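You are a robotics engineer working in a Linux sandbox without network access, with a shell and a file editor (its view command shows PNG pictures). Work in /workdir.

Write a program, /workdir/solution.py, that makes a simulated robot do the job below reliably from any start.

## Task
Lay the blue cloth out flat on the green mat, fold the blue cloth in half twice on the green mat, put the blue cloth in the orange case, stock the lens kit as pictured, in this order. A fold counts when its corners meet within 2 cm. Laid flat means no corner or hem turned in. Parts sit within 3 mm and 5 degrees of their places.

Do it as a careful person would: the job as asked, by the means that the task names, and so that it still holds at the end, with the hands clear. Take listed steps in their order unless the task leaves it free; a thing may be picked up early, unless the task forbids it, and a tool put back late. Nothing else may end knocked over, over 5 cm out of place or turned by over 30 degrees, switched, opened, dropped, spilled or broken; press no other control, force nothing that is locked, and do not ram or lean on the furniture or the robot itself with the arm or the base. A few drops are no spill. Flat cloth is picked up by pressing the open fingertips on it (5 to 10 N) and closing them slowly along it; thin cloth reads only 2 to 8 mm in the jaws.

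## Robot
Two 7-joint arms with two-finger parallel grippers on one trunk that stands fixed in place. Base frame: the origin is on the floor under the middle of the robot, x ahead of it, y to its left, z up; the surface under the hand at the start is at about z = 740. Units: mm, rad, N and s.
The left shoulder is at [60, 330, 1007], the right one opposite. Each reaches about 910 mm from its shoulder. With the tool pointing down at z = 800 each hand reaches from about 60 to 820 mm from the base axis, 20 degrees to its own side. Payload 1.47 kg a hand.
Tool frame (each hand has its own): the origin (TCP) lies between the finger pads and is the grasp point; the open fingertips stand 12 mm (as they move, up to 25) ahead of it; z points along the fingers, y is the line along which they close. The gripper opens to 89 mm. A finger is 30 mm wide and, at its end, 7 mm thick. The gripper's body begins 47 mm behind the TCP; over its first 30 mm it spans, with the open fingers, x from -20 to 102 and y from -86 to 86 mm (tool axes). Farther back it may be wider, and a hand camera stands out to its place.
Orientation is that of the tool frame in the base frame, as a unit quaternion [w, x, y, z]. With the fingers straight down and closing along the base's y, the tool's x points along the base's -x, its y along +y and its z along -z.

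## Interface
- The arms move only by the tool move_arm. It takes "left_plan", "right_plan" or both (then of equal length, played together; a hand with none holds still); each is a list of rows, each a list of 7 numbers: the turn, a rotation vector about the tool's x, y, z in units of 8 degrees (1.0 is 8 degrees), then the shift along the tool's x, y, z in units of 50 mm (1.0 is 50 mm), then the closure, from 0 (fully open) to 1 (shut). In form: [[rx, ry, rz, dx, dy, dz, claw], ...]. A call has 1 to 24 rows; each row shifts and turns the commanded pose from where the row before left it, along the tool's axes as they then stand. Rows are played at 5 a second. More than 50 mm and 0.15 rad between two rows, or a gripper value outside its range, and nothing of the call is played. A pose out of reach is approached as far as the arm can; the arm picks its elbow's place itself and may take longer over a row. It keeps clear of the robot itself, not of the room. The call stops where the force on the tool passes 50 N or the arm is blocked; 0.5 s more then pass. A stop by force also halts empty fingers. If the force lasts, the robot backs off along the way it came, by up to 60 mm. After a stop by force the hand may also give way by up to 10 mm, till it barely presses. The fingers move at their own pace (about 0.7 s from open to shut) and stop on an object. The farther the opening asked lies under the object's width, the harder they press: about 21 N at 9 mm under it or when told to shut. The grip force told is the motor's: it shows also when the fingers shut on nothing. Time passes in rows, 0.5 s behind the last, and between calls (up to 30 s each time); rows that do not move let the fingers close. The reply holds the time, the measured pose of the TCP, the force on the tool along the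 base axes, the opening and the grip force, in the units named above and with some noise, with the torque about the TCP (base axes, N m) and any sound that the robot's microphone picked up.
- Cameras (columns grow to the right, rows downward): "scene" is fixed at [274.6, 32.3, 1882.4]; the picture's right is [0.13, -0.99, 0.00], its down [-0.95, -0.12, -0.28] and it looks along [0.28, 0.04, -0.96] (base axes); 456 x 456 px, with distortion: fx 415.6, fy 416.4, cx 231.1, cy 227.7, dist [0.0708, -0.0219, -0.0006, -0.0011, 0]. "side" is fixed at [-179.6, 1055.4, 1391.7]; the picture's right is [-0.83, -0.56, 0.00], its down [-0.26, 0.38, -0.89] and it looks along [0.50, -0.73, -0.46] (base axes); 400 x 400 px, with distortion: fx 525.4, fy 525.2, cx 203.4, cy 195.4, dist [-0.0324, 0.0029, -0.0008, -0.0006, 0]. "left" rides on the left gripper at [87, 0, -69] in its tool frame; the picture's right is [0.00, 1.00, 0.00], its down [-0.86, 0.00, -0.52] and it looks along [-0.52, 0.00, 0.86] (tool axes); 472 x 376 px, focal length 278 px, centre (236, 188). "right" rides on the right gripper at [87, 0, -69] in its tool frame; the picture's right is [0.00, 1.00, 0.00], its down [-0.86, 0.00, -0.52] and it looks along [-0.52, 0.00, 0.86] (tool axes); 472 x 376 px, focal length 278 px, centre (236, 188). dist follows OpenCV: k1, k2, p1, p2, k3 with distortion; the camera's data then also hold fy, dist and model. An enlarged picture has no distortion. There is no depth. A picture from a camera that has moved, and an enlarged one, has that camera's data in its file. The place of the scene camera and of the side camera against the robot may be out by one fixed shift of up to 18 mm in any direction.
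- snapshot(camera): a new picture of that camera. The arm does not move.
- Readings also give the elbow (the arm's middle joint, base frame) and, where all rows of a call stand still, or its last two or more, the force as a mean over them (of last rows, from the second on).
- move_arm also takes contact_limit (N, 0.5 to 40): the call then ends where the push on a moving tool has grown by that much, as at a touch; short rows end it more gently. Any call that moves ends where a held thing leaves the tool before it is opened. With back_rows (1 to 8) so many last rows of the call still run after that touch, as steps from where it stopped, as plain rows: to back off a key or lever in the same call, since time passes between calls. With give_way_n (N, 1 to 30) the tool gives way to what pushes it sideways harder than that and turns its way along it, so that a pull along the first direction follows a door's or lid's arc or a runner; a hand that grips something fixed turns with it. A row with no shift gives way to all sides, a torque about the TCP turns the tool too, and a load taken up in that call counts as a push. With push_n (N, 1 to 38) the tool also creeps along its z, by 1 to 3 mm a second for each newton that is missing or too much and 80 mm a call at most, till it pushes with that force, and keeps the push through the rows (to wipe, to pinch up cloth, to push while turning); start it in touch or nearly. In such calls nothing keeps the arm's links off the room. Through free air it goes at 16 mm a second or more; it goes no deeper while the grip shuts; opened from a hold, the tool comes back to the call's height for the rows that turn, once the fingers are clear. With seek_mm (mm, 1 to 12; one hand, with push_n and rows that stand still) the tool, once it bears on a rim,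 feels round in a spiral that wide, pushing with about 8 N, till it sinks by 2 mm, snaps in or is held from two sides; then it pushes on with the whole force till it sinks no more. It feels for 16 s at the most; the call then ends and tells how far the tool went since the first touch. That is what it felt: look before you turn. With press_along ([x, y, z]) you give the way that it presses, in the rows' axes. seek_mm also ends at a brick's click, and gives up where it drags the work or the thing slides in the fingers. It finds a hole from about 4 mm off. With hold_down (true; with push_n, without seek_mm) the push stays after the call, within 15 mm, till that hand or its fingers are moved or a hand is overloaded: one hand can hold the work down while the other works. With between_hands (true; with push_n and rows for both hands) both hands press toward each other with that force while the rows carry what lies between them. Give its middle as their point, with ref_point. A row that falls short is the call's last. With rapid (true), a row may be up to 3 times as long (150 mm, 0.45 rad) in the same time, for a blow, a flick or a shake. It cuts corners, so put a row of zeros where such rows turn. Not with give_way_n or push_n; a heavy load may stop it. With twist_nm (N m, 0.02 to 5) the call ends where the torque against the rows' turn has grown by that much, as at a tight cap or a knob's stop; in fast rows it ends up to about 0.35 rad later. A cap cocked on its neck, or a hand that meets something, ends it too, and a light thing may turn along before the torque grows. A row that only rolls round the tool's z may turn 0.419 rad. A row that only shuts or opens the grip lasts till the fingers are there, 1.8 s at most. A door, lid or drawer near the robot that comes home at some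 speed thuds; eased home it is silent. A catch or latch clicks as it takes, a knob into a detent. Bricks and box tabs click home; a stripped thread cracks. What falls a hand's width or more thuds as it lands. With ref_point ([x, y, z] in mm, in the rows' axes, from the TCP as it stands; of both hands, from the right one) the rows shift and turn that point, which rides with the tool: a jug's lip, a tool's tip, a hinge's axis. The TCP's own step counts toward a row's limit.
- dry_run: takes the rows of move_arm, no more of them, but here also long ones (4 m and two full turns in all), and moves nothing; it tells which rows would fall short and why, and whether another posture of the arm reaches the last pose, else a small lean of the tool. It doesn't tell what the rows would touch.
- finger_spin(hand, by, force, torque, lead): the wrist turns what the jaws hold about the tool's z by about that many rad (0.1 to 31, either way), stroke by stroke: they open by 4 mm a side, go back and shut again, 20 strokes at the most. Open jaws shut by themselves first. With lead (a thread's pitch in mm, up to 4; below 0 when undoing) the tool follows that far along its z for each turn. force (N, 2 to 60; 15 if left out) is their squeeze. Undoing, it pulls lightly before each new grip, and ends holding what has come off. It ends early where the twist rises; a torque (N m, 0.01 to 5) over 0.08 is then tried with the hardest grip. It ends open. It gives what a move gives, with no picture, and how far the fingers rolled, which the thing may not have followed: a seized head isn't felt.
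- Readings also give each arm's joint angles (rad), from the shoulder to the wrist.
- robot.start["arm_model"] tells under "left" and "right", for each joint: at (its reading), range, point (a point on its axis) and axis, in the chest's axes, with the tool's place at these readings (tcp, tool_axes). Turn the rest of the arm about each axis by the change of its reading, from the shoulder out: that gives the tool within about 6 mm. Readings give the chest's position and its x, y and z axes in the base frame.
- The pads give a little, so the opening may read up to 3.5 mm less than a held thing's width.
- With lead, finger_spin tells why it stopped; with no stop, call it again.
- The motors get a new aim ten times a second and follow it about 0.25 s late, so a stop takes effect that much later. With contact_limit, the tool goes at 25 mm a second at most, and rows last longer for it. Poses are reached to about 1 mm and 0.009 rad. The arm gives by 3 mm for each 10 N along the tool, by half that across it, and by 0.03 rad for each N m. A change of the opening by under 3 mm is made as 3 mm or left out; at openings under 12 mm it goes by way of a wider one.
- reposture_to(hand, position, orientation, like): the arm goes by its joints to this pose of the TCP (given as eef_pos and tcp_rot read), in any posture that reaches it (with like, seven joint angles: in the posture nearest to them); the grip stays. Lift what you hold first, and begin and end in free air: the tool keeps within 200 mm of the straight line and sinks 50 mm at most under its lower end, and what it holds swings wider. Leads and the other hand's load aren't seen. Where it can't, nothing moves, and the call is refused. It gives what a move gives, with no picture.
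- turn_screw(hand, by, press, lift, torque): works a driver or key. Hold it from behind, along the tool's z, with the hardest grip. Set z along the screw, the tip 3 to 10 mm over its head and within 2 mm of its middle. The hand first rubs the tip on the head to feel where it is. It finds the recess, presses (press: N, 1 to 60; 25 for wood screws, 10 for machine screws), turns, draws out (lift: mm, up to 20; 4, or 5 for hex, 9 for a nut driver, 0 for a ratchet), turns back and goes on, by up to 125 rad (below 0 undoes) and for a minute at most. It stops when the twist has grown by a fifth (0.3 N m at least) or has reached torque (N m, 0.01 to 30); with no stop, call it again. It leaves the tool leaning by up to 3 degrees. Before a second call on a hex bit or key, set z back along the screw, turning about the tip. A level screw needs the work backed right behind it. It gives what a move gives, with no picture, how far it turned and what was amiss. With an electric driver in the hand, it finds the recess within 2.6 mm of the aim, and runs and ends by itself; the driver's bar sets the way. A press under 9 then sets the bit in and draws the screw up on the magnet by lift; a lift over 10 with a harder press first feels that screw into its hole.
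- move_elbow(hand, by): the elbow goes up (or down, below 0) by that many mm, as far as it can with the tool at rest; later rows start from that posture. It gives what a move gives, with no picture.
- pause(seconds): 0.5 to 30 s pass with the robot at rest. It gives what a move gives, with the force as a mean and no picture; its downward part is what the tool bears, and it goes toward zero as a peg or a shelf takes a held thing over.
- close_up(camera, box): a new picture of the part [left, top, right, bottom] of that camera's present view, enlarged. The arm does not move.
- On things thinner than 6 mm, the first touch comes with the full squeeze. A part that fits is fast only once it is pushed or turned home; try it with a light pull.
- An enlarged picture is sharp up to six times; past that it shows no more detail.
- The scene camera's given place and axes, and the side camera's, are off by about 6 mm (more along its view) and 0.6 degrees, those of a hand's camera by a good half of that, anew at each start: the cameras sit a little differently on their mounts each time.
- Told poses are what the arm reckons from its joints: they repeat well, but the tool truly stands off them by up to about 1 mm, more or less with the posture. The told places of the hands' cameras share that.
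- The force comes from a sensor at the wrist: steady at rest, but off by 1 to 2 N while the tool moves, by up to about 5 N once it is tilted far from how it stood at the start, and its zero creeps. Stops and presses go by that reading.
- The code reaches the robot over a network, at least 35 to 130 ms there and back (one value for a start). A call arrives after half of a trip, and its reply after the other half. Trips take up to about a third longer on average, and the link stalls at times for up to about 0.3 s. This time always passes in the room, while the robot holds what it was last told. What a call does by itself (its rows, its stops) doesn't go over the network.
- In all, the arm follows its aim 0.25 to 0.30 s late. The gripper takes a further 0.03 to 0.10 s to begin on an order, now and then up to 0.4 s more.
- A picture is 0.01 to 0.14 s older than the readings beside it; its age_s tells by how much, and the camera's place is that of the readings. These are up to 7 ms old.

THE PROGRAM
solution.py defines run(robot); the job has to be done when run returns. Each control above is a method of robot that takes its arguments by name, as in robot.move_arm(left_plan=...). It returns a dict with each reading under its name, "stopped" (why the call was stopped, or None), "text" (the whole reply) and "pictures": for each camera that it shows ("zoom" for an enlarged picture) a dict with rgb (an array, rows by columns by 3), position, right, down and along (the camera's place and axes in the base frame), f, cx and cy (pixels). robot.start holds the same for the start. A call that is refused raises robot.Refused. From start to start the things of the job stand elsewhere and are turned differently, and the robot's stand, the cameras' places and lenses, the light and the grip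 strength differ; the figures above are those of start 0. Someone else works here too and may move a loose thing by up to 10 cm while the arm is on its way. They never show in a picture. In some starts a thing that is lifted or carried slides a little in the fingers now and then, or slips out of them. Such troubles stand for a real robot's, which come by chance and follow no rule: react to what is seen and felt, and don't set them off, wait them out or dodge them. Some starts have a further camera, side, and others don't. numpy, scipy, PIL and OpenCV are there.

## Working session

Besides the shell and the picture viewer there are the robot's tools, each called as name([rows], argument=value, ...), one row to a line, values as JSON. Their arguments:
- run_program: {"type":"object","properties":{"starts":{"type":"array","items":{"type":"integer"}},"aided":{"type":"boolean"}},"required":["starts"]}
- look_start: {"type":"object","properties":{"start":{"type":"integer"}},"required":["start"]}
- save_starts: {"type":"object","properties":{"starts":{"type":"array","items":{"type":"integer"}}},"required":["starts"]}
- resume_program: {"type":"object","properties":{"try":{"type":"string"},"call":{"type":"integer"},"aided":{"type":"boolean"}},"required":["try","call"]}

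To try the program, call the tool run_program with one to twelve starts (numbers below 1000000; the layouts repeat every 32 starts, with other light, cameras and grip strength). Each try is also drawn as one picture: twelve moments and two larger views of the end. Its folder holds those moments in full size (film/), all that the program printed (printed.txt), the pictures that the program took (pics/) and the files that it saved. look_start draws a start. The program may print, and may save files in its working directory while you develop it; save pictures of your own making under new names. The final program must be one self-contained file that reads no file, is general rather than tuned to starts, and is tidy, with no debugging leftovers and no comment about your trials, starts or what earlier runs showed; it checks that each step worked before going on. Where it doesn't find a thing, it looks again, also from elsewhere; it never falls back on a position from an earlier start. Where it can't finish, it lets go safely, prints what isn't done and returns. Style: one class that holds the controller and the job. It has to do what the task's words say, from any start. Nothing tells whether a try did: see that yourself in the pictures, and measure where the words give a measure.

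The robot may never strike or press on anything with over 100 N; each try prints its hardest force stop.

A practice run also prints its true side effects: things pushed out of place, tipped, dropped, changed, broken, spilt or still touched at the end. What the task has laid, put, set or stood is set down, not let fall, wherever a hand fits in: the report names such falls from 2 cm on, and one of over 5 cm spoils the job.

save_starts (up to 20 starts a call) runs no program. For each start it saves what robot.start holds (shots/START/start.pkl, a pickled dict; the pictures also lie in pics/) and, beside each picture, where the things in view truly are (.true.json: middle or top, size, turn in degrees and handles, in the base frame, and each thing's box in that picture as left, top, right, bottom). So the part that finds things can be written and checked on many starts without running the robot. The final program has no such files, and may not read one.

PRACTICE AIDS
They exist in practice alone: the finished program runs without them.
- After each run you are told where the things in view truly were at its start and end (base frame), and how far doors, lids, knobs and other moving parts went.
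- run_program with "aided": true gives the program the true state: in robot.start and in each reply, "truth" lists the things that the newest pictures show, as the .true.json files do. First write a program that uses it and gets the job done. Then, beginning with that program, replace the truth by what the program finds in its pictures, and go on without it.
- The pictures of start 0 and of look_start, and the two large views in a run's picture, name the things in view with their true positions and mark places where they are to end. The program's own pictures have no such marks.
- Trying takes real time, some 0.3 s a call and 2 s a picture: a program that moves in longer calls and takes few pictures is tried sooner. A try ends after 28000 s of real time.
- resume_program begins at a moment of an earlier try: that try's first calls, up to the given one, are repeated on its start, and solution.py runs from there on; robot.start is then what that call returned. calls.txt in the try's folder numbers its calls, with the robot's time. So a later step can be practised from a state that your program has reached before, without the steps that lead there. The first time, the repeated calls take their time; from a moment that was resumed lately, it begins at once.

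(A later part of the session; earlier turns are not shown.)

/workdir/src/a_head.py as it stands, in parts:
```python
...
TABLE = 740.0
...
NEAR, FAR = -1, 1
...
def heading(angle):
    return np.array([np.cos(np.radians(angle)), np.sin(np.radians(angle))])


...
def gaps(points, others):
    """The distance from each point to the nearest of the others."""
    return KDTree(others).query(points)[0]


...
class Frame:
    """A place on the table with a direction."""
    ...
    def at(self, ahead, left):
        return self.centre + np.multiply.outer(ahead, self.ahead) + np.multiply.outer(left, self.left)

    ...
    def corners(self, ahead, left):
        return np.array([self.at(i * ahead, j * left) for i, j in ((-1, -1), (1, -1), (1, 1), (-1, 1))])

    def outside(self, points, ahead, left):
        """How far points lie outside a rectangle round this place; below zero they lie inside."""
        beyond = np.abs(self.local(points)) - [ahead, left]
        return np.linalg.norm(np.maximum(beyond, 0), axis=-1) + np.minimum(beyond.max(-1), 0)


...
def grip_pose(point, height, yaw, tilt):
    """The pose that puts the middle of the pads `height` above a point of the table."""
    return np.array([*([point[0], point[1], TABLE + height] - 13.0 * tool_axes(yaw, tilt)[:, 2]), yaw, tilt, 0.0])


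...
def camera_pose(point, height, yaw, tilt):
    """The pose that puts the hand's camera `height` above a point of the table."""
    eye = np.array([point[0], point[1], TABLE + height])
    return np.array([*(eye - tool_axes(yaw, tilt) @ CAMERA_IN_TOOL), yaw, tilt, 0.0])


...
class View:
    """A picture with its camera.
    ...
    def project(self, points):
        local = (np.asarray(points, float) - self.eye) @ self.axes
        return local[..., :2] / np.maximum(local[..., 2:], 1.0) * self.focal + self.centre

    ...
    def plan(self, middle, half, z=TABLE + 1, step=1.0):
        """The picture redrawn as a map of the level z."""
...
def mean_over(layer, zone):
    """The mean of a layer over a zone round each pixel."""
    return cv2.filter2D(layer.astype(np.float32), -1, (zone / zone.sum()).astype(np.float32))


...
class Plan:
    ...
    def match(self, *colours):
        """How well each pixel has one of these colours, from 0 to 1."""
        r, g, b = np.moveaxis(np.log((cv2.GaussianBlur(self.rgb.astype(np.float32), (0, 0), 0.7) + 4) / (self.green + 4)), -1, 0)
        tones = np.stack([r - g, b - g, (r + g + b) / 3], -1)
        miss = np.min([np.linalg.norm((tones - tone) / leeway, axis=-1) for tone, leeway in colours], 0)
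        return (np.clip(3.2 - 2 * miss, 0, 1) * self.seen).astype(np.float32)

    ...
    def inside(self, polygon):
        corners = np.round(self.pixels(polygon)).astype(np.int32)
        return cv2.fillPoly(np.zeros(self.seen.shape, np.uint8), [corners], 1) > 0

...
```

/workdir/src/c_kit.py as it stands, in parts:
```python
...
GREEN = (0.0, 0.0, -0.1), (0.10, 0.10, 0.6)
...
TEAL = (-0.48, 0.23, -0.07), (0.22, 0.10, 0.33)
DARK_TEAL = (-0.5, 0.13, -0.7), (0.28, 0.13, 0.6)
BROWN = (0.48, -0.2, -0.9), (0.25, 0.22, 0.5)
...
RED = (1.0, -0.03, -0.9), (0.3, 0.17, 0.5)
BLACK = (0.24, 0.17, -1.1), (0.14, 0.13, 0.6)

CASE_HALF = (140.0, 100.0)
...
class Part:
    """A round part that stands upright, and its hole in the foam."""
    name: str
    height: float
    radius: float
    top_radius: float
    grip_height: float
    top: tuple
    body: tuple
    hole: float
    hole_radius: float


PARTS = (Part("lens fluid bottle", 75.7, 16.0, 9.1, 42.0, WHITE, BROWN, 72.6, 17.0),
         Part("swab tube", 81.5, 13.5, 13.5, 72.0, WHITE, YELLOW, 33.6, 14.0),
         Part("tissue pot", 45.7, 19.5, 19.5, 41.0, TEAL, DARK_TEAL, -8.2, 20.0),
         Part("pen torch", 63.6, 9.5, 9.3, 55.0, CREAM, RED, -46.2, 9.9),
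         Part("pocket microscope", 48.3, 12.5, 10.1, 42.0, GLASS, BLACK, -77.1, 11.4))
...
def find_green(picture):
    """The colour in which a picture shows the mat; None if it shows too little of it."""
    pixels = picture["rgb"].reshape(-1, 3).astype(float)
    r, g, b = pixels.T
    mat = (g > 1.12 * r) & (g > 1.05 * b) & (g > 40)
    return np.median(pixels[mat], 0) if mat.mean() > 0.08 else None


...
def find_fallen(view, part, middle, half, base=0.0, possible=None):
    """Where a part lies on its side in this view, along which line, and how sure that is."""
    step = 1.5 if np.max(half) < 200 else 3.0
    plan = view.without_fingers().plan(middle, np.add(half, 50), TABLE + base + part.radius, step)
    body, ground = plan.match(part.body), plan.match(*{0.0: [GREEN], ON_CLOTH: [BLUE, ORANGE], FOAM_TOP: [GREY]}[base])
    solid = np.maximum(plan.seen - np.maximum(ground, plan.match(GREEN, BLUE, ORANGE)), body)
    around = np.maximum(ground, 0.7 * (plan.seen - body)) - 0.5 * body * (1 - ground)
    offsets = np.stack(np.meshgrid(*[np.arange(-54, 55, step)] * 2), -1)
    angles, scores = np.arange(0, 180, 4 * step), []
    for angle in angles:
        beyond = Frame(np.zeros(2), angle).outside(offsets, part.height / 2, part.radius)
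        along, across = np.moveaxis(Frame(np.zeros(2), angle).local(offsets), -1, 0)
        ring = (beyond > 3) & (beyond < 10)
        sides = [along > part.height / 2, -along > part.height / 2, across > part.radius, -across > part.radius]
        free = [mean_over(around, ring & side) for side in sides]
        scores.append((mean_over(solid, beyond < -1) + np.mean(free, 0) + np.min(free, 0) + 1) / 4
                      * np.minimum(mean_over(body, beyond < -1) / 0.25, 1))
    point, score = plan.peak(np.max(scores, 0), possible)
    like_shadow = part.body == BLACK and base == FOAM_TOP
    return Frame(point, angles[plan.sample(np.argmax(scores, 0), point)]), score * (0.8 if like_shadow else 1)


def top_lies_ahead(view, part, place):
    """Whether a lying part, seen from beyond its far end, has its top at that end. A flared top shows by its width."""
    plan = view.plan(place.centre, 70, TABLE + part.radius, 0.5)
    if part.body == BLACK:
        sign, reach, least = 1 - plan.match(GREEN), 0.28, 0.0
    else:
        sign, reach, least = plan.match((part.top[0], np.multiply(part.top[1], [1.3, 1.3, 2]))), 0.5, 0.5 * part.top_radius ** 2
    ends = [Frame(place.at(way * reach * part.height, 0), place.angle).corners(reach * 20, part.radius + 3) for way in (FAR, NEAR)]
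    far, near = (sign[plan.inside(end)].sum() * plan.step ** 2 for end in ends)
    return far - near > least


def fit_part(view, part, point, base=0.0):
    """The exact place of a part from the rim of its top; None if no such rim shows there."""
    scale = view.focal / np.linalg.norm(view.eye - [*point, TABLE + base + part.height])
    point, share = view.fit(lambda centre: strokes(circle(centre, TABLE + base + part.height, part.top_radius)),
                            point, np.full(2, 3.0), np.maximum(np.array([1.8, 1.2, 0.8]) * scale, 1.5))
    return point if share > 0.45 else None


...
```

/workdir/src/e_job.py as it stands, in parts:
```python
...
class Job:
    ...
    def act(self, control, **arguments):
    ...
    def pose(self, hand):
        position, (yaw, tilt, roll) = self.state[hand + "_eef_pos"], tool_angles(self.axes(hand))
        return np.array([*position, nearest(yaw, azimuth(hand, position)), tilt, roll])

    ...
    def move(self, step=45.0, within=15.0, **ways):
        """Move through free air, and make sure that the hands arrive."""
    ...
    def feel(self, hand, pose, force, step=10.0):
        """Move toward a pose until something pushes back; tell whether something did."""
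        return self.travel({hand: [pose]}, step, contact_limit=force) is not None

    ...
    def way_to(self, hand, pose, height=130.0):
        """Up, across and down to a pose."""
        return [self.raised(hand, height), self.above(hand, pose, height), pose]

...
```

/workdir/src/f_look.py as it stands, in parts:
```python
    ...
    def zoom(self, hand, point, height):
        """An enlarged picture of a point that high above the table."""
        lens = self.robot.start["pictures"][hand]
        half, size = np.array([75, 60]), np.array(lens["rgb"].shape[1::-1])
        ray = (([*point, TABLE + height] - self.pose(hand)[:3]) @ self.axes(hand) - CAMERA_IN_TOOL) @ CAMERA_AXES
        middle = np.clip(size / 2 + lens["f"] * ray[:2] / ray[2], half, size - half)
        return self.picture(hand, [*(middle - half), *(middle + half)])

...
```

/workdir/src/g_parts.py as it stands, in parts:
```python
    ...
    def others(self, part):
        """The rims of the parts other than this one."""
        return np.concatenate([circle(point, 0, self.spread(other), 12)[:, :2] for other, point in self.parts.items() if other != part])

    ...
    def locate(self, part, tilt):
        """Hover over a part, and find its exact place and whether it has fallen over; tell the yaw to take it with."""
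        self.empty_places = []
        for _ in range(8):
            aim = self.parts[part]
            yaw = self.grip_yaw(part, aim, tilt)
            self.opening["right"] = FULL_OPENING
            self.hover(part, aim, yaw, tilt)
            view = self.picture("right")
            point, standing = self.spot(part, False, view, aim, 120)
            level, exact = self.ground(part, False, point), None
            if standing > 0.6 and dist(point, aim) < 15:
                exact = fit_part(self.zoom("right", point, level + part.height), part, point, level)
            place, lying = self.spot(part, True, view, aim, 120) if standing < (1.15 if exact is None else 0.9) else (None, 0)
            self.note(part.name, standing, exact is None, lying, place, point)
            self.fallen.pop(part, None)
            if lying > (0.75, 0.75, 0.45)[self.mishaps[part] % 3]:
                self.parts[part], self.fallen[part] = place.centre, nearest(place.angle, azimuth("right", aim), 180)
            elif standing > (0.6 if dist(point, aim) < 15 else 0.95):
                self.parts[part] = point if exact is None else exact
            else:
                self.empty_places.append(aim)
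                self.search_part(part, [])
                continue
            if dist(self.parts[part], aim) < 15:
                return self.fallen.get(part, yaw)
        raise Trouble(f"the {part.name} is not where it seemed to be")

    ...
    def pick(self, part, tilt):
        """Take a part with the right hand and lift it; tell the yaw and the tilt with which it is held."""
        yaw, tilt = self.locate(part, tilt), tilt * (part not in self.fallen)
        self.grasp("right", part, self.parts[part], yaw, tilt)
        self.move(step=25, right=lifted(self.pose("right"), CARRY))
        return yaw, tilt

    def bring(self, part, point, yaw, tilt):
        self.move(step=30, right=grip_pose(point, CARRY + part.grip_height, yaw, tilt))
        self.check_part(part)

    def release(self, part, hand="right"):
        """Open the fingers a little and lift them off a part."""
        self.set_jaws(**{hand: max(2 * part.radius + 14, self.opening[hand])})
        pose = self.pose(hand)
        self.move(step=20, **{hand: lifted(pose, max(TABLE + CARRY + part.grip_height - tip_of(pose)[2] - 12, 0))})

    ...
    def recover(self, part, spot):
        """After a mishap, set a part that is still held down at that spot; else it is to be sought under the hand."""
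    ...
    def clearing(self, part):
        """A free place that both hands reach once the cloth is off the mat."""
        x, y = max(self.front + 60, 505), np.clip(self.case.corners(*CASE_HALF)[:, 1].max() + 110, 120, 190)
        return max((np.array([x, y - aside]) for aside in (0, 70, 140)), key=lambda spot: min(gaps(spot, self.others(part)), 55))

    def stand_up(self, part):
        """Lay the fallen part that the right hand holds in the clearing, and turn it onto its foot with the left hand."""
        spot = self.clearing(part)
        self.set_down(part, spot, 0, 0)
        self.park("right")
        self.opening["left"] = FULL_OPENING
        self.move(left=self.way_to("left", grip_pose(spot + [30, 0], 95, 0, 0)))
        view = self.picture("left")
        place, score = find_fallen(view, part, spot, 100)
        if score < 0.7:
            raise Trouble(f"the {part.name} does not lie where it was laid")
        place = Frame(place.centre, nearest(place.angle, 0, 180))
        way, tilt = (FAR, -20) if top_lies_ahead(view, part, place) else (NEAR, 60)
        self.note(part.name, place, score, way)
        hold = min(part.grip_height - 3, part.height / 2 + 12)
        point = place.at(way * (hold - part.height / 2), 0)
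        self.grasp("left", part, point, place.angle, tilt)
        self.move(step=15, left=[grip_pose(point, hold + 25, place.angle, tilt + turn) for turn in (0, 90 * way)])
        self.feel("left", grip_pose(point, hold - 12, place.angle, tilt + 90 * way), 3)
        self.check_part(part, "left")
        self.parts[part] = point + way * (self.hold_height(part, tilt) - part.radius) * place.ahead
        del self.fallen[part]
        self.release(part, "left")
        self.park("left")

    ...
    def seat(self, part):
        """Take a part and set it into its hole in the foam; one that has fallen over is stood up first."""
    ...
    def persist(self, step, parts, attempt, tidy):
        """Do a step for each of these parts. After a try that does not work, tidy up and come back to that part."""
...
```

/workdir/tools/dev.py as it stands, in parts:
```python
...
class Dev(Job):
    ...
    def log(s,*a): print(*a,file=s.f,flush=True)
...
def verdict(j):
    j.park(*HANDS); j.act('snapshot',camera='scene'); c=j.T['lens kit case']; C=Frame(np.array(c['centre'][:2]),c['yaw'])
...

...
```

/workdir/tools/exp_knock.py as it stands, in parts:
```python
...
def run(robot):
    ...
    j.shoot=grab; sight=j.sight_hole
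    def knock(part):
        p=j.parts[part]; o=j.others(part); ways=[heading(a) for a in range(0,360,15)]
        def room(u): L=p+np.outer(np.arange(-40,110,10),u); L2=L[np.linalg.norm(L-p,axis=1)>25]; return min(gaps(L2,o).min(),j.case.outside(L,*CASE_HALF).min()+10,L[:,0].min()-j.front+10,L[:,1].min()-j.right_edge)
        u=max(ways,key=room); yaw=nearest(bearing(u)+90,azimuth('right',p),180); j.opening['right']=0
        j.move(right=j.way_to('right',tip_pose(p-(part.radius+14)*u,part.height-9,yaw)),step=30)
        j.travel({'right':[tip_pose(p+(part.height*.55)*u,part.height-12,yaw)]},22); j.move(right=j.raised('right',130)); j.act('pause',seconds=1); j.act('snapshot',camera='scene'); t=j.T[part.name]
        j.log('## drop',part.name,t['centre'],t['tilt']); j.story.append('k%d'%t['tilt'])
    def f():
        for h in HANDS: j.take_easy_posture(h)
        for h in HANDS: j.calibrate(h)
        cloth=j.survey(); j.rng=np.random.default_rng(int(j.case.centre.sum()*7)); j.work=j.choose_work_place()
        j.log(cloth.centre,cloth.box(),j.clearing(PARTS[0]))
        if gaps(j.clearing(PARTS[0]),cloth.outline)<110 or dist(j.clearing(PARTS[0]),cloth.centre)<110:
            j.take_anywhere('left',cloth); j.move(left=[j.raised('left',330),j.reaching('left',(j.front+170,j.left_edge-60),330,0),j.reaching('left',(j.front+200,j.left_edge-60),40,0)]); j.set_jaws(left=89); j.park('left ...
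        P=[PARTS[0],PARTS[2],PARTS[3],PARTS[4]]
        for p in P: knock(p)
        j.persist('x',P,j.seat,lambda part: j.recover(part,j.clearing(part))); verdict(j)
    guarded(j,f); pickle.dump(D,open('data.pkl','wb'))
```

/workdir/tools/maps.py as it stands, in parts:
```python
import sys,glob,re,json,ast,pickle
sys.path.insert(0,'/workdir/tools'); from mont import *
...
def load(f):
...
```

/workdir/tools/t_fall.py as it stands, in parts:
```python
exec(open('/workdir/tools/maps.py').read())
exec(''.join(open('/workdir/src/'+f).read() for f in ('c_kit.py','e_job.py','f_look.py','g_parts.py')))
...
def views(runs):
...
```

View /workdir/view/a.png

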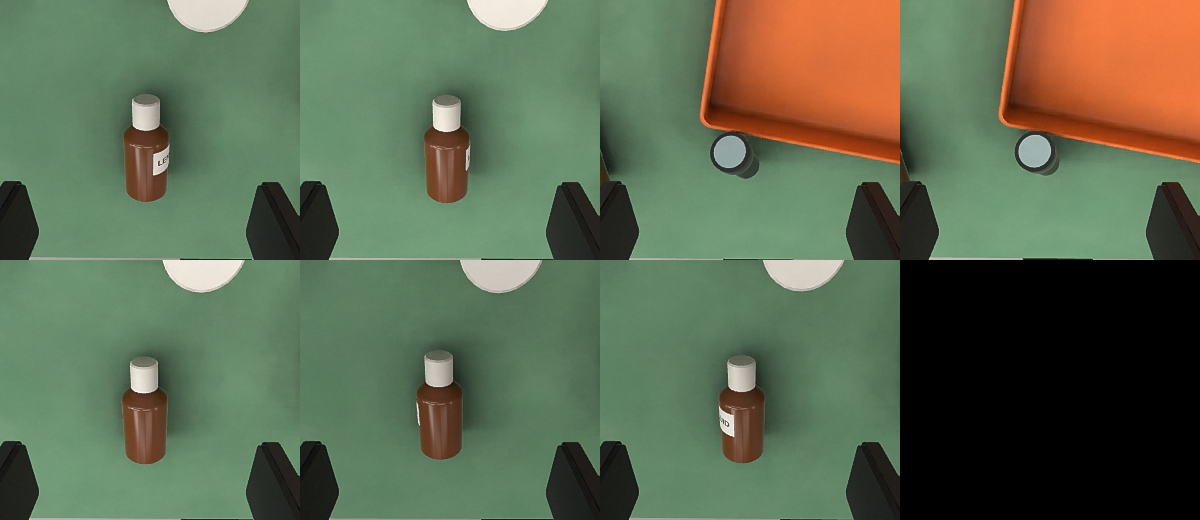

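```bash
cd /workdir; grep -A7 -m2 'note lens fluid bottle Frame' runs/097_start20/log.txt | cut -c1-170; python3 - <<'EOF'
import sys; sys.argv=['x']; __name__='m'
exec(open('/workdir/tools/t_fall.py').read())
ims=[]; cnt={}
for r,n,w,p,v in views(['097_start28','097_start20','096_start28','096_start21']):
  for q in PARTS[:4]:
    t=p['truth'].get(q.name)
    if not t or t['tilt']<80: continue
    px=v.project(t['centre'])
    if not(50<px[0]<420 and 50<px[1]<240): continue
    k=(r,q.name,w); cnt[k]=cnt.get(k,0)+1
    if cnt[k]>2: continue
    pl=v.plan(t['centre'],5,740+q.radius); T=np.log((pl.rgb.reshape(-1,3)+4.)/(v.green+4)); T=np.c_[T[:,0]-T[:,1],T[:,2]-T[:,1],T.mean(1)]
    print(r[-2:],n,q.name[-5:],np.round(np.percentile(T,[15,50,85],0).T,2).tolist())
    ims.append(v.plan(t['centre'],70,740+q.radius,1).rgb)
ims=ims[:24]; ims+=[ims[0]*0]*(24-len(ims)); cv2.imwrite('view/a.png',np.vstack([np.hstack(ims[i:i+8]) for i in (0,8,16)])[...,::-1])
EOF
```

```text
## note lens fluid bottle Frame(centre=array([493. , 160.5]), angle=np.float64(0.0)) 0.93 1 TRUE [508.0, 161.0, 756.0] 90 92.0
60 t118 move<grasp<stand_up L[500, 161, 54, 0, -20, 0] F[0, 0, 0] w54.0 q[0.2, 0.4, 0.2, 0.0, 0.3] 
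61 t120 feel<grasp<stand_up L[503, 160, 26, 0, -20, 0] F[0, 0, 0] w54.0 q[0.2, 0.5, 0.2, 0.0, 0.3] stopped in row 4 (left hand): the force on the tool changed by as much 
62 t121 move<grasp<stand_up L[501, 160, 28, 0, -20, 0] F[0, 0, -1] w54.0 q[0.2, 0.5, 0.2, 0.0, 0.3] 
63 t122 set_jaws<grasp<stand_up L[503, 160, 32, 0, -20, 0] F[-1, 0, 6] w0.0 q[0.2, 0.5, 0.2, 0.0, 0.3] 
## TELL x: the lens fluid bottle is not in the fingers.
64 t124 set_jaws<release<recover L[503, 160, 32, 0, -20, 0] F[0, 0, 0] w46.0 q[0.2, 0.5, 0.2, 0.0, 0.3] 
65 t126 move<release<recover L[502, 161, 127, 0, -20, 0] F[0, 0, 0] w46.0 q[0.1, 0.3, 0.2, 0.1, 0.3] 
--
## note lens fluid bottle Frame(centre=array([491.5, 159. ]), angle=np.float64(0.0)) 0.91 1 TRUE [507.0, 161.0, 756.0] 90 90.0
85 t163 move<grasp<stand_up L[500, 159, 54, 0, -20, 0] F[0, 0, 0] w54.0 q[0.1, 0.4, 0.2, 0.0, 0.3] 
86 t165 feel<grasp<stand_up L[501, 159, 25, 0, -20, 0] F[0, 0, 1] w54.0 q[0.1, 0.5, 0.2, 0.0, 0.3] stopped in row 4 (left hand): the force on the tool changed by as much 
87 t166 move<grasp<stand_up L[500, 159, 29, 0, -20, 0] F[0, 0, 0] w54.0 q[0.1, 0.5, 0.2, 0.0, 0.3] 
88 t167 set_jaws<grasp<stand_up L[500, 158, 32, 0, -20, 0] F[-1, 0, 6] w0.0 q[0.1, 0.5, 0.2, 0.0, 0.3] 
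## TELL x: the lens fluid bottle is not in the fingers.
89 t169 set_jaws<release<recover L[500, 158, 32, 0, -20, 0] F[0, 0, 0] w45.6 q[0.1, 0.5, 0.2, 0.0, 0.3] 
90 t170 move<release<recover L[500, 159, 127, 0, -20, 0] F[0, 0, 0] w45.6 q[0.1, 0.3, 0.2, 0.0, 0.3] 
28 44 ottle [[0.31, 0.31, 0.32], [0.19, 0.2, 0.2], [0.37, 0.78, 0.8]]
28 47 ottle [[0.31, 0.32, 0.48], [0.13, 0.2, 0.2], [0.06, 0.71, 0.73]]
28 74 torch [[1.28, 1.39, 1.48], [0.12, 0.15, 0.17], [-0.53, -0.34, -0.16]]
28 95 torch [[1.33, 1.41, 1.46], [0.12, 0.14, 0.17], [-0.59, -0.4, -0.23]]
28 98 torch [[1.26, 1.32, 1.41], [0.12, 0.15, 0.16], [-0.43, -0.25, -0.13]]
28 101 ottle [[0.68, 0.78, 0.81], [-0.23, -0.16, -0.02], [-0.6, -0.54, -0.33]]
28 101 torch [[1.28, 1.35, 1.45], [0.11, 0.15, 0.17], [-0.52, -0.35, -0.22]]
28 107 ottle [[0.75, 0.8, 0.82], [-0.23, -0.19, -0.14], [-0.7, -0.64, -0.54]]
20 43 ottle [[0.48, 0.55, 0.73], [-0.1, 0.09, 0.13], [-0.44, -0.08, 0.11]]
20 46 ottle [[0.32, 0.38, 0.58], [0.08, 0.18, 0.2], [-0.15, 0.28, 0.63]]
20 59 ottle [[0.66, 0.75, 0.78], [-0.17, -0.11, 0.0], [-0.67, -0.54, -0.33]]
20 84 ottle [[0.64, 0.76, 0.79], [-0.18, -0.11, 0.04], [-0.62, -0.45, -0.19]]
20 96 torch [[-0.49, -0.47, -0.14], [0.23, 0.23, 0.24], [-0.14, -0.12, -0.05]]
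20 99 torch [[-0.51, -0.48, 0.51], [0.22, 0.23, 0.24], [-0.25, -0.23, -0.18]]
20 120 torch [[1.24, 1.27, 1.32], [0.15, 0.18, 0.19], [-0.41, -0.2, -0.13]]
20 123 ottle [[0.68, 0.71, 0.77], [-0.2, -0.11, -0.06], [-0.49, -0.32, -0.21]]
20 123 torch [[1.25, 1.26, 1.27], [0.15, 0.17, 0.18], [-0.25, -0.18, -0.14]]
20 129 ottle [[0.69, 0.75, 0.77], [-0.2, -0.13, -0.04], [-0.56, -0.46, -0.27]]
28 73  tube [[0.31, 0.32, 0.33], [0.18, 0.2, 0.2], [0.18, 0.67, 0.73]]
28 76  tube [[0.31, 0.32, 0.33], [0.18, 0.19, 0.2], [0.59, 0.72, 0.74]]
28 89  tube [[0.48, 0.49, 0.5], [-0.79, -0.76, -0.74], [0.05, 0.11, 0.19]]
21 84  tube [[0.46, 0.47, 0.47], [-0.86, -0.82, -0.66], [0.12, 0.16, 0.24]]
21 87  tube [[0.46, 0.47, 0.48], [-0.93, -0.83, -0.77], [0.03, 0.1, 0.14]]
21 100  tube [[0.48, 0.48, 0.49], [-0.97, -0.87, -0.79], [0.02, 0.13, 0.2]]
```

View /workdir/view/a.png

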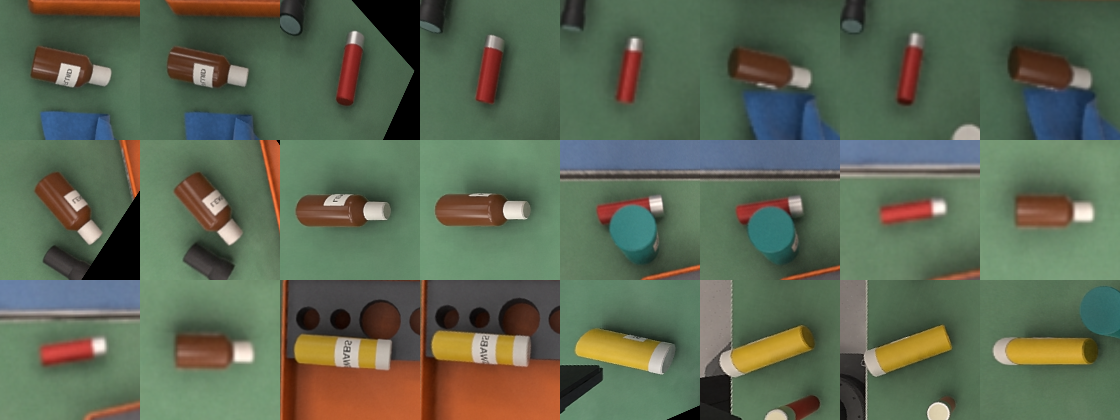

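```bash
cd /workdir; ls runs/094_start23/pics | sed -n 1,40p | tr '\n' ' '; python3 - <<'EOF'
exec(open('/workdir/tools/maps.py').read()); exec(open('/workdir/src/c_kit.py').read())
def pic(f):
    J=json.load(open(f.replace('.png','.json'))); J['rgb']=cv2.imread(f)[...,::-1].copy()
    for k in('position','right','down','along'): J[k]=np.array(J[k])
    return J
ims=[]
for f in sorted(glob.glob('runs/094_start23/pics/*_right.png'))[4:]:
    p=pic(f); g=find_green(p)
    if g is None: continue
    v=View(p,green=g); px=v.project([419,-330,760])
    if not(40<px[0]<430 and 40<px[1]<240): continue
    pl=v.plan((419,-330),5,760); T=np.log((pl.rgb.reshape(-1,3)+4.)/(v.green+4)); T=np.c_[T[:,0]-T[:,1],T[:,2]-T[:,1],T.mean(1)]; print(f[-14:],v.eye.round(),np.median(T,0).round(2))
    ims.append(cv2.resize(p['rgb'][max(int(px[1])-50,0):int(px[1])+50,max(int(px[0])-50,0):int(px[0])+50],(300,300),interpolation=cv2.INTER_CUBIC))
cv2.imwrite('view/a.png',np.hstack(ims[:5])[...,::-1])
EOF
```

```text
000_left.json 000_left.png 000_right.json 000_right.png 000_scene.json 000_scene.png 000_side.json 000_side.png 006_left.json 006_left.png 011_right.json 011_right.png 016_left.json 016_left.png 021_right.json 021_right.png 025_right.json 025_right.png 029_right.json 029_right.png 031_zoom.json 031_zoom.png 044_right.json 044_right.png 048_right.json 048_right.png 051_right.json 051_right.png 055_right.json 055_right.png 059_right.json 059_right.png 062_right.json 062_right.png 069_right.json 069_right.png 072_right.json 072_right.png 076_right.json 076_right.png /048_right.png [ 439. -230. 1299.] [0.21 0.21 0.63]
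/051_right.png [ 439.   20. 1299.] [-0.3   0.21  0.01]
/055_right.png [ 438. -520. 1301.] [-0.26  0.21  0.04]
/059_right.png [ 440. -110. 1299.] [0.1  0.22 0.41]
/062_right.png [ 440. -371. 1300.] [0.13 0.21 0.46]
/072_right.png [ 441. -230. 1300.] [0.16 0.2  0.54]
/076_right.png [ 439.   20. 1299.] [-0.26  0.22  0.01]
/080_right.png [ 441. -519. 1302.] [-0.28  0.21  0.06]
/083_right.png [ 440. -110. 1298.] [0.08 0.22 0.37]
/087_right.png [ 439. -369. 1300.] [0.13 0.2  0.45]
/097_right.png [ 439. -230. 1299.] [0.16 0.22 0.47]
/100_right.png [ 439.   20. 1299.] [-0.27  0.21  0.02]
/104_right.png [ 439. -520. 1301.] [-0.36  0.22  0.  ]
/107_right.png [ 442. -110. 1300.] [0.06 0.21 0.32]
/111_right.png [ 439. -370. 1300.] [0.11 0.2  0.45]
```

View /workdir/view/a.png

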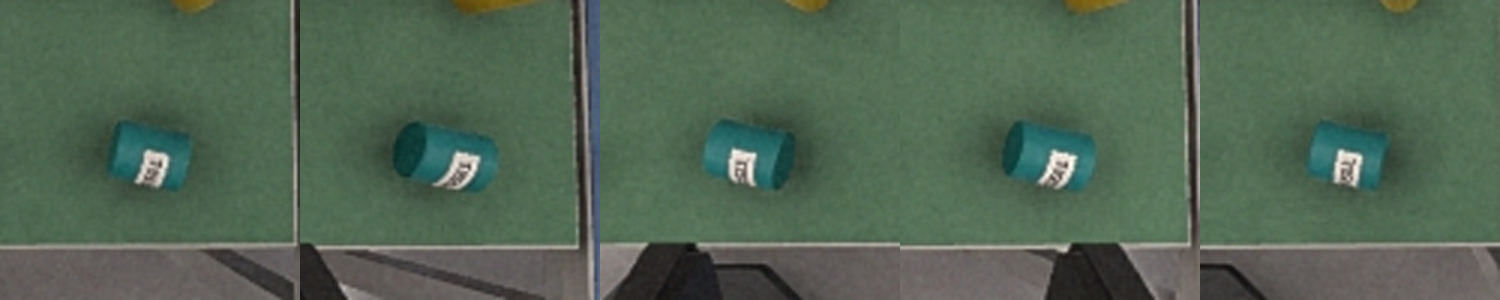

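```bash
cd /workdir; python3 - <<'EOF'
p='src/c_kit.py'; s=open(p).read()
s=s.replace('''BLACK = (0.24''','''LIT_BROWN = (0.72, -0.12, -0.45), (0.17, 0.17, 0.45)
LIT_YELLOW = (0.47, -0.8, 0.0), (0.1, 0.25, 0.5)
LIT_TEAL = (-0.48, 0.21, -0.2), (0.22, 0.1, 0.5)
LIT_RED = (1.33, 0.14, -0.35), (0.22, 0.12, 0.5)
METAL = (0.32, 0.19, 0.3), (0.1, 0.1, 0.7)
BLACK = (0.24''')
s=s.replace("    body: tuple\n","    body: tuple\n    flank: tuple\n")
s=s.replace('"""A round part that stands upright, and its hole in the foam."""','"""A round part and its hole in the foam. `body` is its colour when it stands, and `flank` when it lies."""')
for a,b in (("BROWN","LIT_BROWN"),("YELLOW","LIT_YELLOW"),("DARK_TEAL","LIT_TEAL"),("RED","LIT_RED"),("BLACK","BLACK")):
    import re
    s=re.sub(r', %s, (-?\d)'%a, r', %s, %s, \1'%(a,b), s)
s=s.replace("body, ground = plan.match(part.body), plan.match(*{","body, ground = plan.match(part.flank), plan.match(*{")
s=s.replace("np.minimum(mean_over(body, beyond < -1) / 0.25, 1))","np.minimum(mean_over(body, beyond < -1) / 0.3, 1))")
a=s.index('def top_lies_ahead('); b=s.index('def fit_part(')
s=s[:a]+'''def top_lies_ahead(view, part, place):
    """Whether a lying part, seen from above, has its top at the far end. A top is flared or has a light cap."""
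    plan = view.plan(place.centre, 70, TABLE + part.radius, 0.5)
    sign = 1 - plan.match(GREEN) if part.flank == BLACK else plan.match(METAL) - plan.match(part.flank)
    ends = [Frame(place.at(way * (part.height / 2 - 4), 0), place.angle).corners(14, part.radius + 3) for way in (FAR, NEAR)]
    far, near = (sign[plan.inside(end)].sum() for end in ends)
    return far > near


'''+s[b:]
open(p,'w').write(s)
p='src/g_parts.py'; s=open(p).read()
s=s.replace("grip_pose(spot + [30, 0], 95, 0, 0)","camera_pose(spot, 200, 0, 15)")
s=s.replace("if standing < (1.15 if exact is None else 0.9) else","if standing < 1.3 else")
s=s.replace("            if lying > (0.75, 0.75, 0.45)[self.mishaps[part] % 3]:\n","            if lying > (0.75, 0.75, 0.45)[self.mishaps[part] % 3] + max(standing - 1.1, 0):\n")
s=s.replace('''        return max((np.array([x, y - aside]) for aside in (0, 70, 140)), key=lambda spot: min(gaps(spot, self.others(part)), 55))''','''        return max((np.array([x, y - aside]) for aside in (0, 70, 140, 210)),
                   key=lambda spot: min(gaps(spot, self.others(part)), self.case.outside(spot, *CASE_HALF), 55))''')
open(p,'w').write(s)
s=open('tools/exp_knock.py').read()
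a=s.index("    def knock("); b=s.index("    def f():")
s=s[:a]+'''    def knock(part,yaw):
        j.pick(part,0); p=np.array([540.,130]); j.bring(part,p,yaw,0); j.move(right=grip_pose(p,70,yaw,68),step=20); j.feel('right',grip_pose(p,10,yaw,68),3); j.release(part); j.parts[part]=p+20*heading(yaw)
        if part.radius>19:
            q=j.parts[part]
            for e,tl in ((0,15),(-70,35),(70,0)):
                j.opening['right']=89; j.move(right=j.way_to('right',camera_pose(q+e*heading(yaw),200,yaw,tl),100)); j.act('snapshot',camera='scene'); j.zoom('right',j.T[part.name]['centre'][:2],20)
        j.act('snapshot',camera='scene'); t=j.T[part.name]; j.log('## drop',part.name,t['centre'],t['tilt']); j.story.append('k%d'%t['tilt'])
'''+s[b:]
a=s.index("P=[PARTS[0]"); b=s.index("verdict(j)")
s=s[:a]+'''[j.seat(p) for p in PARTS if j.parts[p][1]>-20 and p in (PARTS[1],PARTS[4])]
        for p in (PARTS[0],PARTS[2],PARTS[3]):
            if p is not PARTS[0] and j.parts[PARTS[0]][1]>0: break
            knock(p,45); j.persist('x',[p],j.seat,lambda part: j.recover(part,j.clearing(part)))
        '''+s[b:]
open('tools/exp_knock.py','w').write(s)
EOF
grep -n "^PARTS" -A5 src/c_kit.py; python3 tools/t_fall.py 097_start28 097_start20 096_start28| grep true | cut -c1-100; tools/mk.sh tools/exp_knock.py
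```

```text
50:PARTS = (Part("lens fluid bottle", 75.7, 16.0, 9.1, 42.0, WHITE, BROWN, LIT_BROWN, 72.6, 17.0),
51-         Part("swab tube", 81.5, 13.5, 13.5, 72.0, WHITE, YELLOW, LIT_YELLOW, 33.6, 14.0),
52-         Part("tissue pot", 45.7, 19.5, 19.5, 41.0, TEAL, DARK_TEAL, LIT_TEAL, -8.2, 20.0),
53-         Part("pen torch", 63.6, 9.5, 9.3, 55.0, CREAM, RED, LIT_RED, -46.2, 9.9),
54-         Part("pocket microscope", 48.3, 12.5, 10.1, 42.0, GLASS, BLACK, BLACK, -77.1, 11.4))
55-
28 44 loc ottle [654.0, 119.0] true 0.98 e2 a-1 false 0.73 [614.  108.5]
28 47 loc ottle [654.0, 119.0] true 0.97 e3 a-1 false 0.74 [613.5 122.5]
28 50 loc ottle [654.0, 119.0] true 0.97 e5 a-1 false 0.74 [614. 122.]
28 62 loc ottle [650.0, 124.0] true 0.97 e3 a2 false 0.73 [610.  128.5]
28 74 loc torch [525.0, -246.0] true 0.98 e2 a1 false 0.63 [ 521.5 -206. ]
28 74 loc scope [469.0, -312.0] true 0.94 e2 a8 false 0.47 [ 421. -113.]
28 95 loc torch [525.0, -246.0] true 0.99 e0 a-5 false 0.64 [ 519.  -206.5]
28 95 loc scope [469.0, -312.0] true 0.99 e2 a8 false 0.67 [ 421.5 -143.5]
28 98 ove ottle [647.0, 136.0] true 0.90 e8 a0 false 0.59 [ 658. -221.]
28 98 ove torch [525.0, -246.0] true 0.99 e0 a1 false 0.57 [ 520. -206.]
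28 98 ove scope [469.0, -312.0] true 0.99 e2 a8 false 0.66 [ 739. -188.]
28 101 ove ottle [647.0, 136.0] true 0.92 e5 a0 false 0.74 [ 724. -220.]
28 101 ove torch [525.0, -246.0] true 0.97 e0 a1 false 0.53 [ 520. -205.]
28 101 ove scope [469.0, -312.0] true 0.97 e2 a8 false 0.71 [ 655. -175.]
28 104 ove torch [525.0, -246.0] true 0.98 e2 a1 false 0.61 [ 519. -205.]
28 104 ove scope [469.0, -312.0] true 0.99 e2 a8 false 0.70 [ 651. -187.]
28 107 ove ottle [647.0, 136.0] true 0.91 e6 a0 false 0.73 [ 760. -220.]
28 107 ove torch [525.0, -246.0] true 0.99 e0 a1 false 0.56 [ 520. -205.]
28 107 ove scope [469.0, -312.0] true 0.98 e2 a8 false 0.73 [ 655. -178.]
28 110 ove torch [525.0, -246.0] true 0.99 e2 a1 false 0.56 [ 518. -204.]
28 110 ove scope [469.0, -312.0] true 0.98 e2 a8 false 0.70 [ 653. -183.]
28 113 loc torch [525.0, -246.0] true 0.99 e0 a1 false 0.65 [ 519.5 -205.5]
28 113 loc scope [469.0, -312.0] true 0.99 e2 a8 false 0.75 [ 420.5 -154.5]
20 43 loc ottle [445.0, -59.0] true 0.95 e5 a-9 false 0.76 [437.5 -98. ]
20 43 loc torch [464.0, -295.0] true 0.55 e10 a26 false 0.00 [ 488.5 -201.5]
20 43 loc scope [441.0, -3.0] true 0.73 e7 a-36 false 0.60 [ 517.  -180.5]
20 46 loc ottle [445.0, -59.0] true 0.97 e3 a-9 false 0.69 [437.  -98.5]
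20 46 loc scope [441.0, -3.0] true 0.99 e3 a6 false 0.21 [480.5   2. ]
20 59 sta ottle [508.0, 161.0] true 0.95 e15 a-2 false 0.77 [468.  176.5]
20 71 loc ottle [508.0, 153.0] true 0.98 e3 a-1 false 0.74 [467. 139.]
20 84 sta ottle [507.0, 161.0] true 0.95 e16 a0 false 0.73 [466.5 145.5]
20 96 loc torch [464.0, -295.0] true 0.91 e2 a-4 false 0.56 [ 424.5 -289.5]
20 99 loc torch [464.0, -295.0] true 0.94 e2 a2 false 0.53 [ 424.  -289.5]
20 117 loc torch [464.0, -295.0] true 1.00 e2 a2 false 0.65 [ 424.  -290.5]
20 120 ove ottle [507.0, 144.0] true 0.96 e3 a-1 false 0.85 [ 620. -214.]
20 120 ove torch [464.0, -295.0] true 0.99 e2 a2 false 0.47 [ 422. -292.]
20 120 ove scope [441.0, -3.0] true 0.99 e3 a6 false 0.45 [ 566. -229.]
20 123 ove ottle [507.0, 144.0] true 0.98 e3 a5 false 0.80 [ 619. -204.]
20 123 ove torch [464.0, -295.0] true 0.98 e3 a-4 false 0.60 [ 424. -291.]
20 123 ove scope [441.0, -3.0] true 0.97 e3 a6 false 0.31 [ 679. -228.]
20 126 ove torch [464.0, -295.0] true 0.98 e3 a-4 false 0.51 [ 424. -294.]
20 129 ove ottle [507.0, 144.0] true 0.97 e3 a5 false 0.85 [ 620. -210.]
20 129 ove torch [464.0, -295.0] true 0.99 e2 a-4 false 0.48 [ 422. -291.]
20 129 ove scope [441.0, -3.0] true 0.97 e3 a0 false 0.36 [ 824. -261.]
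20 132 ove torch [464.0, -295.0] true 0.99 e3 a2 false 0.41 [ 422. -291.]
20 132 ove scope [441.0, -3.0] true 0.99 e5 a6 false 0.39 [ 584. -228.]
20 135 loc torch [464.0, -295.0] true 0.00 e85 a8 false 0.00 [ 459. -398.]
20 155 loc scope [441.0, -3.0] true 0.98 e2 a0 false 0.55 [ 492.5 -178.5]
20 158 loc scope [441.0, -3.0] true 0.98 e0 a0 false 0.65 [ 508. -172.]
20 171 sta ottle [507.0, 144.0] true 0.92 e5 a-25 false 0.48 [502.5 184. ]
20 171 sta scope [504.0, 26.0] true 0.88 e5 a52 false 0.28 [463.5  23.5]
20 181 loc ottle [507.0, 144.0] true 0.95 e3 a-7 false 0.73 [467.5 135.5]
20 181 loc scope [496.0, 56.0] true 0.99 e3 a2 false 0.20 [535.   48.5]
20 184 loc ottle [507.0, 144.0] true 0.97 e3 a-1 false 0.72 [466.5 134.5]
20 184 loc scope [496.0, 56.0] true 0.99 e2 a2 false 0.16 [535.5  49. ]
20 197 sta ottle [507.0, 144.0] true 0.92 e8 a-19 false 0.48 [499.5 183. ]
20 197 sta scope [505.0, 23.0] true 0.54 e2 a1 false 0.18 [465.  24.]
20 208 loc ottle [507.0, 144.0] true 0.98 e2 a-1 false 0.73 [467.  132.5]
20 208 loc scope [505.0, 23.0] true 0.86 e11 a73 false 0.11 [465.5  17. ]
20 211 loc ottle [507.0, 144.0] true 0.97 e2 a-1 false 0.72 [466.5 131. ]
20 211 loc scope [505.0, 23.0] true 0.88 e8 a-35 false 0.09 [465.  20.]
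20 224 sta scope [505.0, 23.0] true 0.85 e4 a19 false 0.08 [465.  17.]
20 250 sta ottle [511.0, 164.0] true 0.95 e14 a0 false 0.72 [472.  171.5]
20 282 loc ottle [512.0, 151.0] true 0.95 e5 a-3 false 0.73 [472. 143.]
20 282 loc scope [505.0, 23.0] true 0.90 e2 a37 false 0.12 [466.   15.5]
20 300 loc ottle [512.0, 151.0] true 0.98 e3 a3 false 0.75 [470.  151.5]
28 39 loc ottle [634.0, 34.0] true 0.86 e2 a23 false 0.73 [633.  -7.]
28 42 loc ottle [634.0, 34.0] true 0.85 e5 a29 false 0.70 [644.5  -6. ]
28 73 loc  tube [677.0, -149.0] true 0.87 e3 a2 false 0.80 [ 636. -141.]
28 76 loc  tube [677.0, -149.0] true 0.87 e2 a2 false 0.80 [ 632.5 -140. ]
28 89 sta  tube [527.0, 248.0] true 0.91 e5 a12 false 0.60 [487.5 241.5]
28 208 loc scope [477.0, -297.0] true 0.95 e3 a-15 false 0.45 [ 436.5 -291.5]
28 214 loc scope [477.0, -297.0] true 0.99 e2 a-3 false 0.56 [ 421. -221.]
28 217 loc scope [477.0, -297.0] true 1.00 e0 a-3 false 0.32 [ 421. -164.]
28 233 sta scope [502.0, 171.0] true 0.90 e8 a-7 false 0.65 [462. 169.]
28 266 loc ottle [631.0, 30.0] true 0.84 e4 a22 false 0.73 [640.   -9.5]
28 277 loc ottle [633.0, 32.0] true 0.86 e5 a7 false 0.72 [638.5  -8.5]
28 289 loc ottle [636.0, 32.0] true 0.85 e3 a4 false 0.70 [647.5  -8. ]
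28 301 loc ottle [630.0, 28.0] true 0.85 e3 a19 false 0.72 [637.5 -11. ]
28 312 loc ottle [632.0, 30.0] true 0.84 e9 a16 false 0.74 [624.5  -9. ]
```

```bash
cd /workdir; sed -i 's/like_shadow = part.body == BLACK and base == FOAM_TOP/like_hole = part.flank in (BLACK, LIT_BROWN) and base == FOAM_TOP/; s/(0.8 if like_shadow else 1)/(0.85 if like_hole else 1)/' src/c_kit.py; sed -i 's/(0.75, 0.75, 0.45)\[self/(0.78, 0.78, 0.6)[self/' src/g_parts.py; sed -i 's/if p is not PARTS\[0\] and j.parts\[PARTS\[0\]\]\[1\]>0: break/pass/' tools/exp_knock.py; tools/mk.sh tools/exp_knock.py
```

```text
(no output)
```

run_program(starts=[28], aided=true)

```text
start 28: the program ran to its end; ended at 390 s after 229 calls; force stops 0; side effects: none; picture: runs/098_start28/film.png
truly, at the start (base frame, mm): blue cloth middle [668.0, 263.0, 759.0], its own corners [[644.0, 357.0, 744.0], [619.0, 271.0, 741.0], [624.0, 161.0, 741.0], [740.0, 272.0, 743.0]], 24% lying open; green mat top [725.0, 55.0, 740.0], turned 90.0 degrees; orange case top [713.0, -42.0, 744.0], turned 91.0 degrees; lens kit case middle [714.0, -80.0, 754.0], turned -89.0 degrees; lens fluid bottle middle [602.0, 108.0, 778.0], turned -160.0 degrees; swab tube middle [564.0, -150.0, 781.0], turned -90.0 degrees; tissue pot middle [446.0, -151.0, 763.0], turned -82.0 degrees; pen torch middle [518.0, -207.0, 772.0], turned 63.0 degrees; pocket microscope middle [475.0, -344.0, 764.0], turned 133.0 degrees
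truly, at the end (base frame, mm): blue cloth middle [668.0, 263.0, 759.0], its own corners [[644.0, 357.0, 744.0], [619.0, 271.0, 741.0], [624.0, 161.0, 741.0], [740.0, 272.0, 743.0]], 24% lying open; green mat top [725.0, 55.0, 740.0], turned 90.0 degrees; orange case top [713.0, -42.0, 744.0], turned 91.0 degrees; lens kit case middle [714.0, -80.0, 754.0], turned -89.0 degrees; lens fluid bottle middle [788.0, -177.0, 782.0], turned 34.0 degrees; swab tube middle [564.0, -150.0, 781.0], turned -90.0 degrees; tissue pot middle [708.0, -178.0, 767.0], turned -151.0 degrees; pen torch middle [671.0, -179.0, 776.0], turned 31.0 degrees; pocket microscope middle [475.0, -344.0, 764.0], turned 133.0 degrees
e e k90 s ! s U m k89 s U m k89 s U m ok2/5 gap197 t389 487s
```

```bash
cd /workdir; grep -E '^## (note|TELL|drop|parts)' runs/098_start28/log.txt | cut -c1-200 | sed 's/Frame(centre=array//; s/np.float64//g; s/## note//; s/lens fluid //; s/pocket //' | head -50; python3 - <<'EOF'
import pickle,cv2,numpy as np
D=pickle.load(open(f'runs/098_start28/data.pkl','rb')); print([(n,w) for n,w,p in D])
k=[i for i,(n,w,p) in enumerate(D) if w=='knock']; ims=[D[i][2]['rgb'] for i in k]; print([i.shape for i in ims]); 
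ims=[cv2.resize(i,(470,376)) for i in ims]+[cv2.resize(p['rgb'][60:248,118:353],(470,376),interpolation=cv2.INTER_CUBIC) for n,w,p in D if w=='stand_up']
cv2.imwrite('view/a.png',np.vstack([np.hstack(ims[i:i+3]) for i in (0,3)])[...,::-1])
EOF
```

```text
 bottle 1.34 False 0 None [602. 109.] TRUE [602.0, 108.0, 778.0] 0 -160.0
## drop bottle [536.0, 126.0, 756.0] 90
 bottle 1.34 True 0 None [549. 142.] TRUE [536.0, 126.0, 756.0] 90 134.0
## TELL x: the bottle is not in the fingers.
 bottle 1.07 True 0.97 ([545.5, 114. ]), angle=(42.0)) [558. 130.] TRUE [545.0, 117.0, 756.0] 90 133.0
 bottle 1.04 True 0.97 ([544. , 116.5]), angle=(36.0)) [555. 128.] TRUE [545.0, 117.0, 756.0] 90 133.0
 bottle ([506.5, 170.5]), angle=(0.0)) 0.97 -1 TRUE [506.0, 172.0, 756.0] 90 90.0
 bottle 1.42 False 0 None [499. 171.] TRUE [499.0, 170.0, 778.0] 0 82.0
 tissue pot 1.48 False 0 None [ 447. -150.] TRUE [446.0, -151.0, 763.0] 0 -82.0
## drop tissue pot [540.0, 142.0, 759.0] 89
 tissue pot 1.17 True 0.87 ([537. , 140.5]), angle=(60.0)) [540. 138.] TRUE [540.0, 142.0, 759.0] 89 -45.0
 tissue pot 1.11 True 0.9 ([538. , 139.5]), angle=(36.0)) [539. 138.] TRUE [540.0, 142.0, 759.0] 89 -45.0
 tissue pot ([505. , 170.5]), angle=(0.0)) 1.0 1 TRUE [505.0, 172.0, 759.0] 89 -91.0
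 tissue pot 1.46 False 0 None [518. 171.] TRUE [518.0, 171.0, 763.0] 180 -104.0
 pen torch 1.43 False 0 None [ 518. -207.] TRUE [518.0, -207.0, 772.0] 0 63.0
## drop pen torch [550.0, 145.0, 749.0] 89
 pen torch 0.0 True 0.99 ([549. , 143.5]), angle=(42.0)) [434.  24.] TRUE [550.0, 145.0, 749.0] 89 134.0
 pen torch ([508. , 170.5]), angle=(0.0)) 1.0 -1 TRUE [508.0, 171.0, 749.0] 89 90.0
 pen torch 1.45 False 0 None [481. 170.] TRUE [481.0, 171.0, 772.0] 0 80.0
## parts [([0, 0], 4, 0), ([-31, -185], 0, 0), ([0, 0], 4, 180), ([0, 1], 4, 0), ([162, -166], 0, 0)]
[(23, 'locate'), (25, 'zoom'), (38, 'locate'), (40, 'zoom'), (50, 'locate'), (53, 'locate'), (66, 'stand_up'), (77, 'locate'), (79, 'zoom'), (86, 'zoom'), (92, 'zoom'), (95, 'locate'), (97, 'zoom'), (110, 'zoom'), (114, 'zoom'), (118, 'zoom'), (122, 'locate'), (125, 'locate'), (127, 'zoom'), (140, 'stand_up'), (151, 'locate'), (153, 'zoom'), (160, 'zoom'), (166, 'zoom'), (169, 'locate'), (171, 'zoom'), (184, 'locate'), (197, 'stand_up'), (208, 'locate'), (210, 'zoom'), (217, 'zoom'), (227, 'zoom')]
[]Traceback (most recent call last):
  File "<stdin>", line 5, in <module>
    return _nx.concatenate(arrs, 1, dtype=dtype, casting=casting)
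           ~~~~~~~~~~~~~~~^^^^^^^^^^^^^^^^^^^^^^^^^^^^^^^^^^^^^^^
ValueError: need at least one array to concatenate
```

View /workdir/view/a.png

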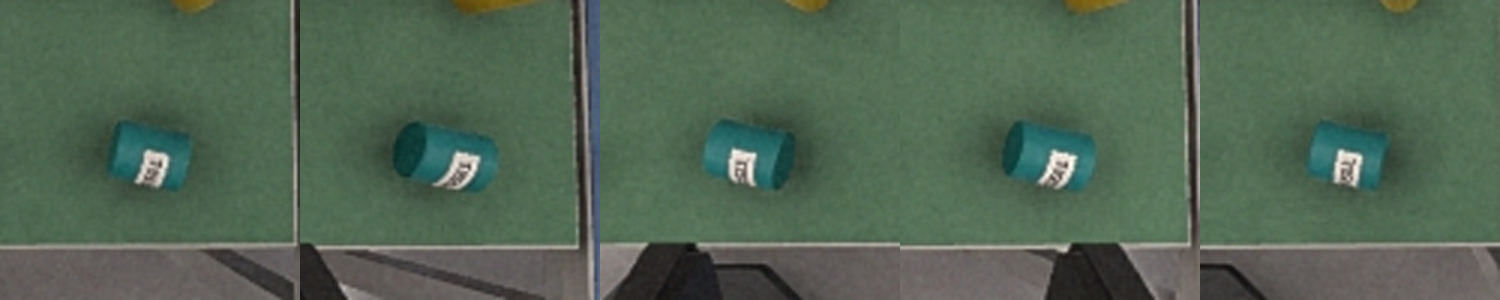

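```bash
cd /workdir; python3 - <<'EOF'
import pickle,cv2,numpy as np
D={n:p for n,w,p in pickle.load(open(f'runs/098_start28/data.pkl','rb'))}
ims=[cv2.resize(D[n]['rgb'],(470,376)) for n in (110,114,118,97,153)]+[cv2.resize(D[140]['rgb'][60:248,118:353],(470,376),interpolation=cv2.INTER_CUBIC)]
cv2.imwrite('view/a.png',np.vstack([np.hstack(ims[i:i+3]) for i in (0,3)])[...,::-1]); print(D[110]['rgb'].shape)
EOF
```

```text
(376, 472, 3)
```

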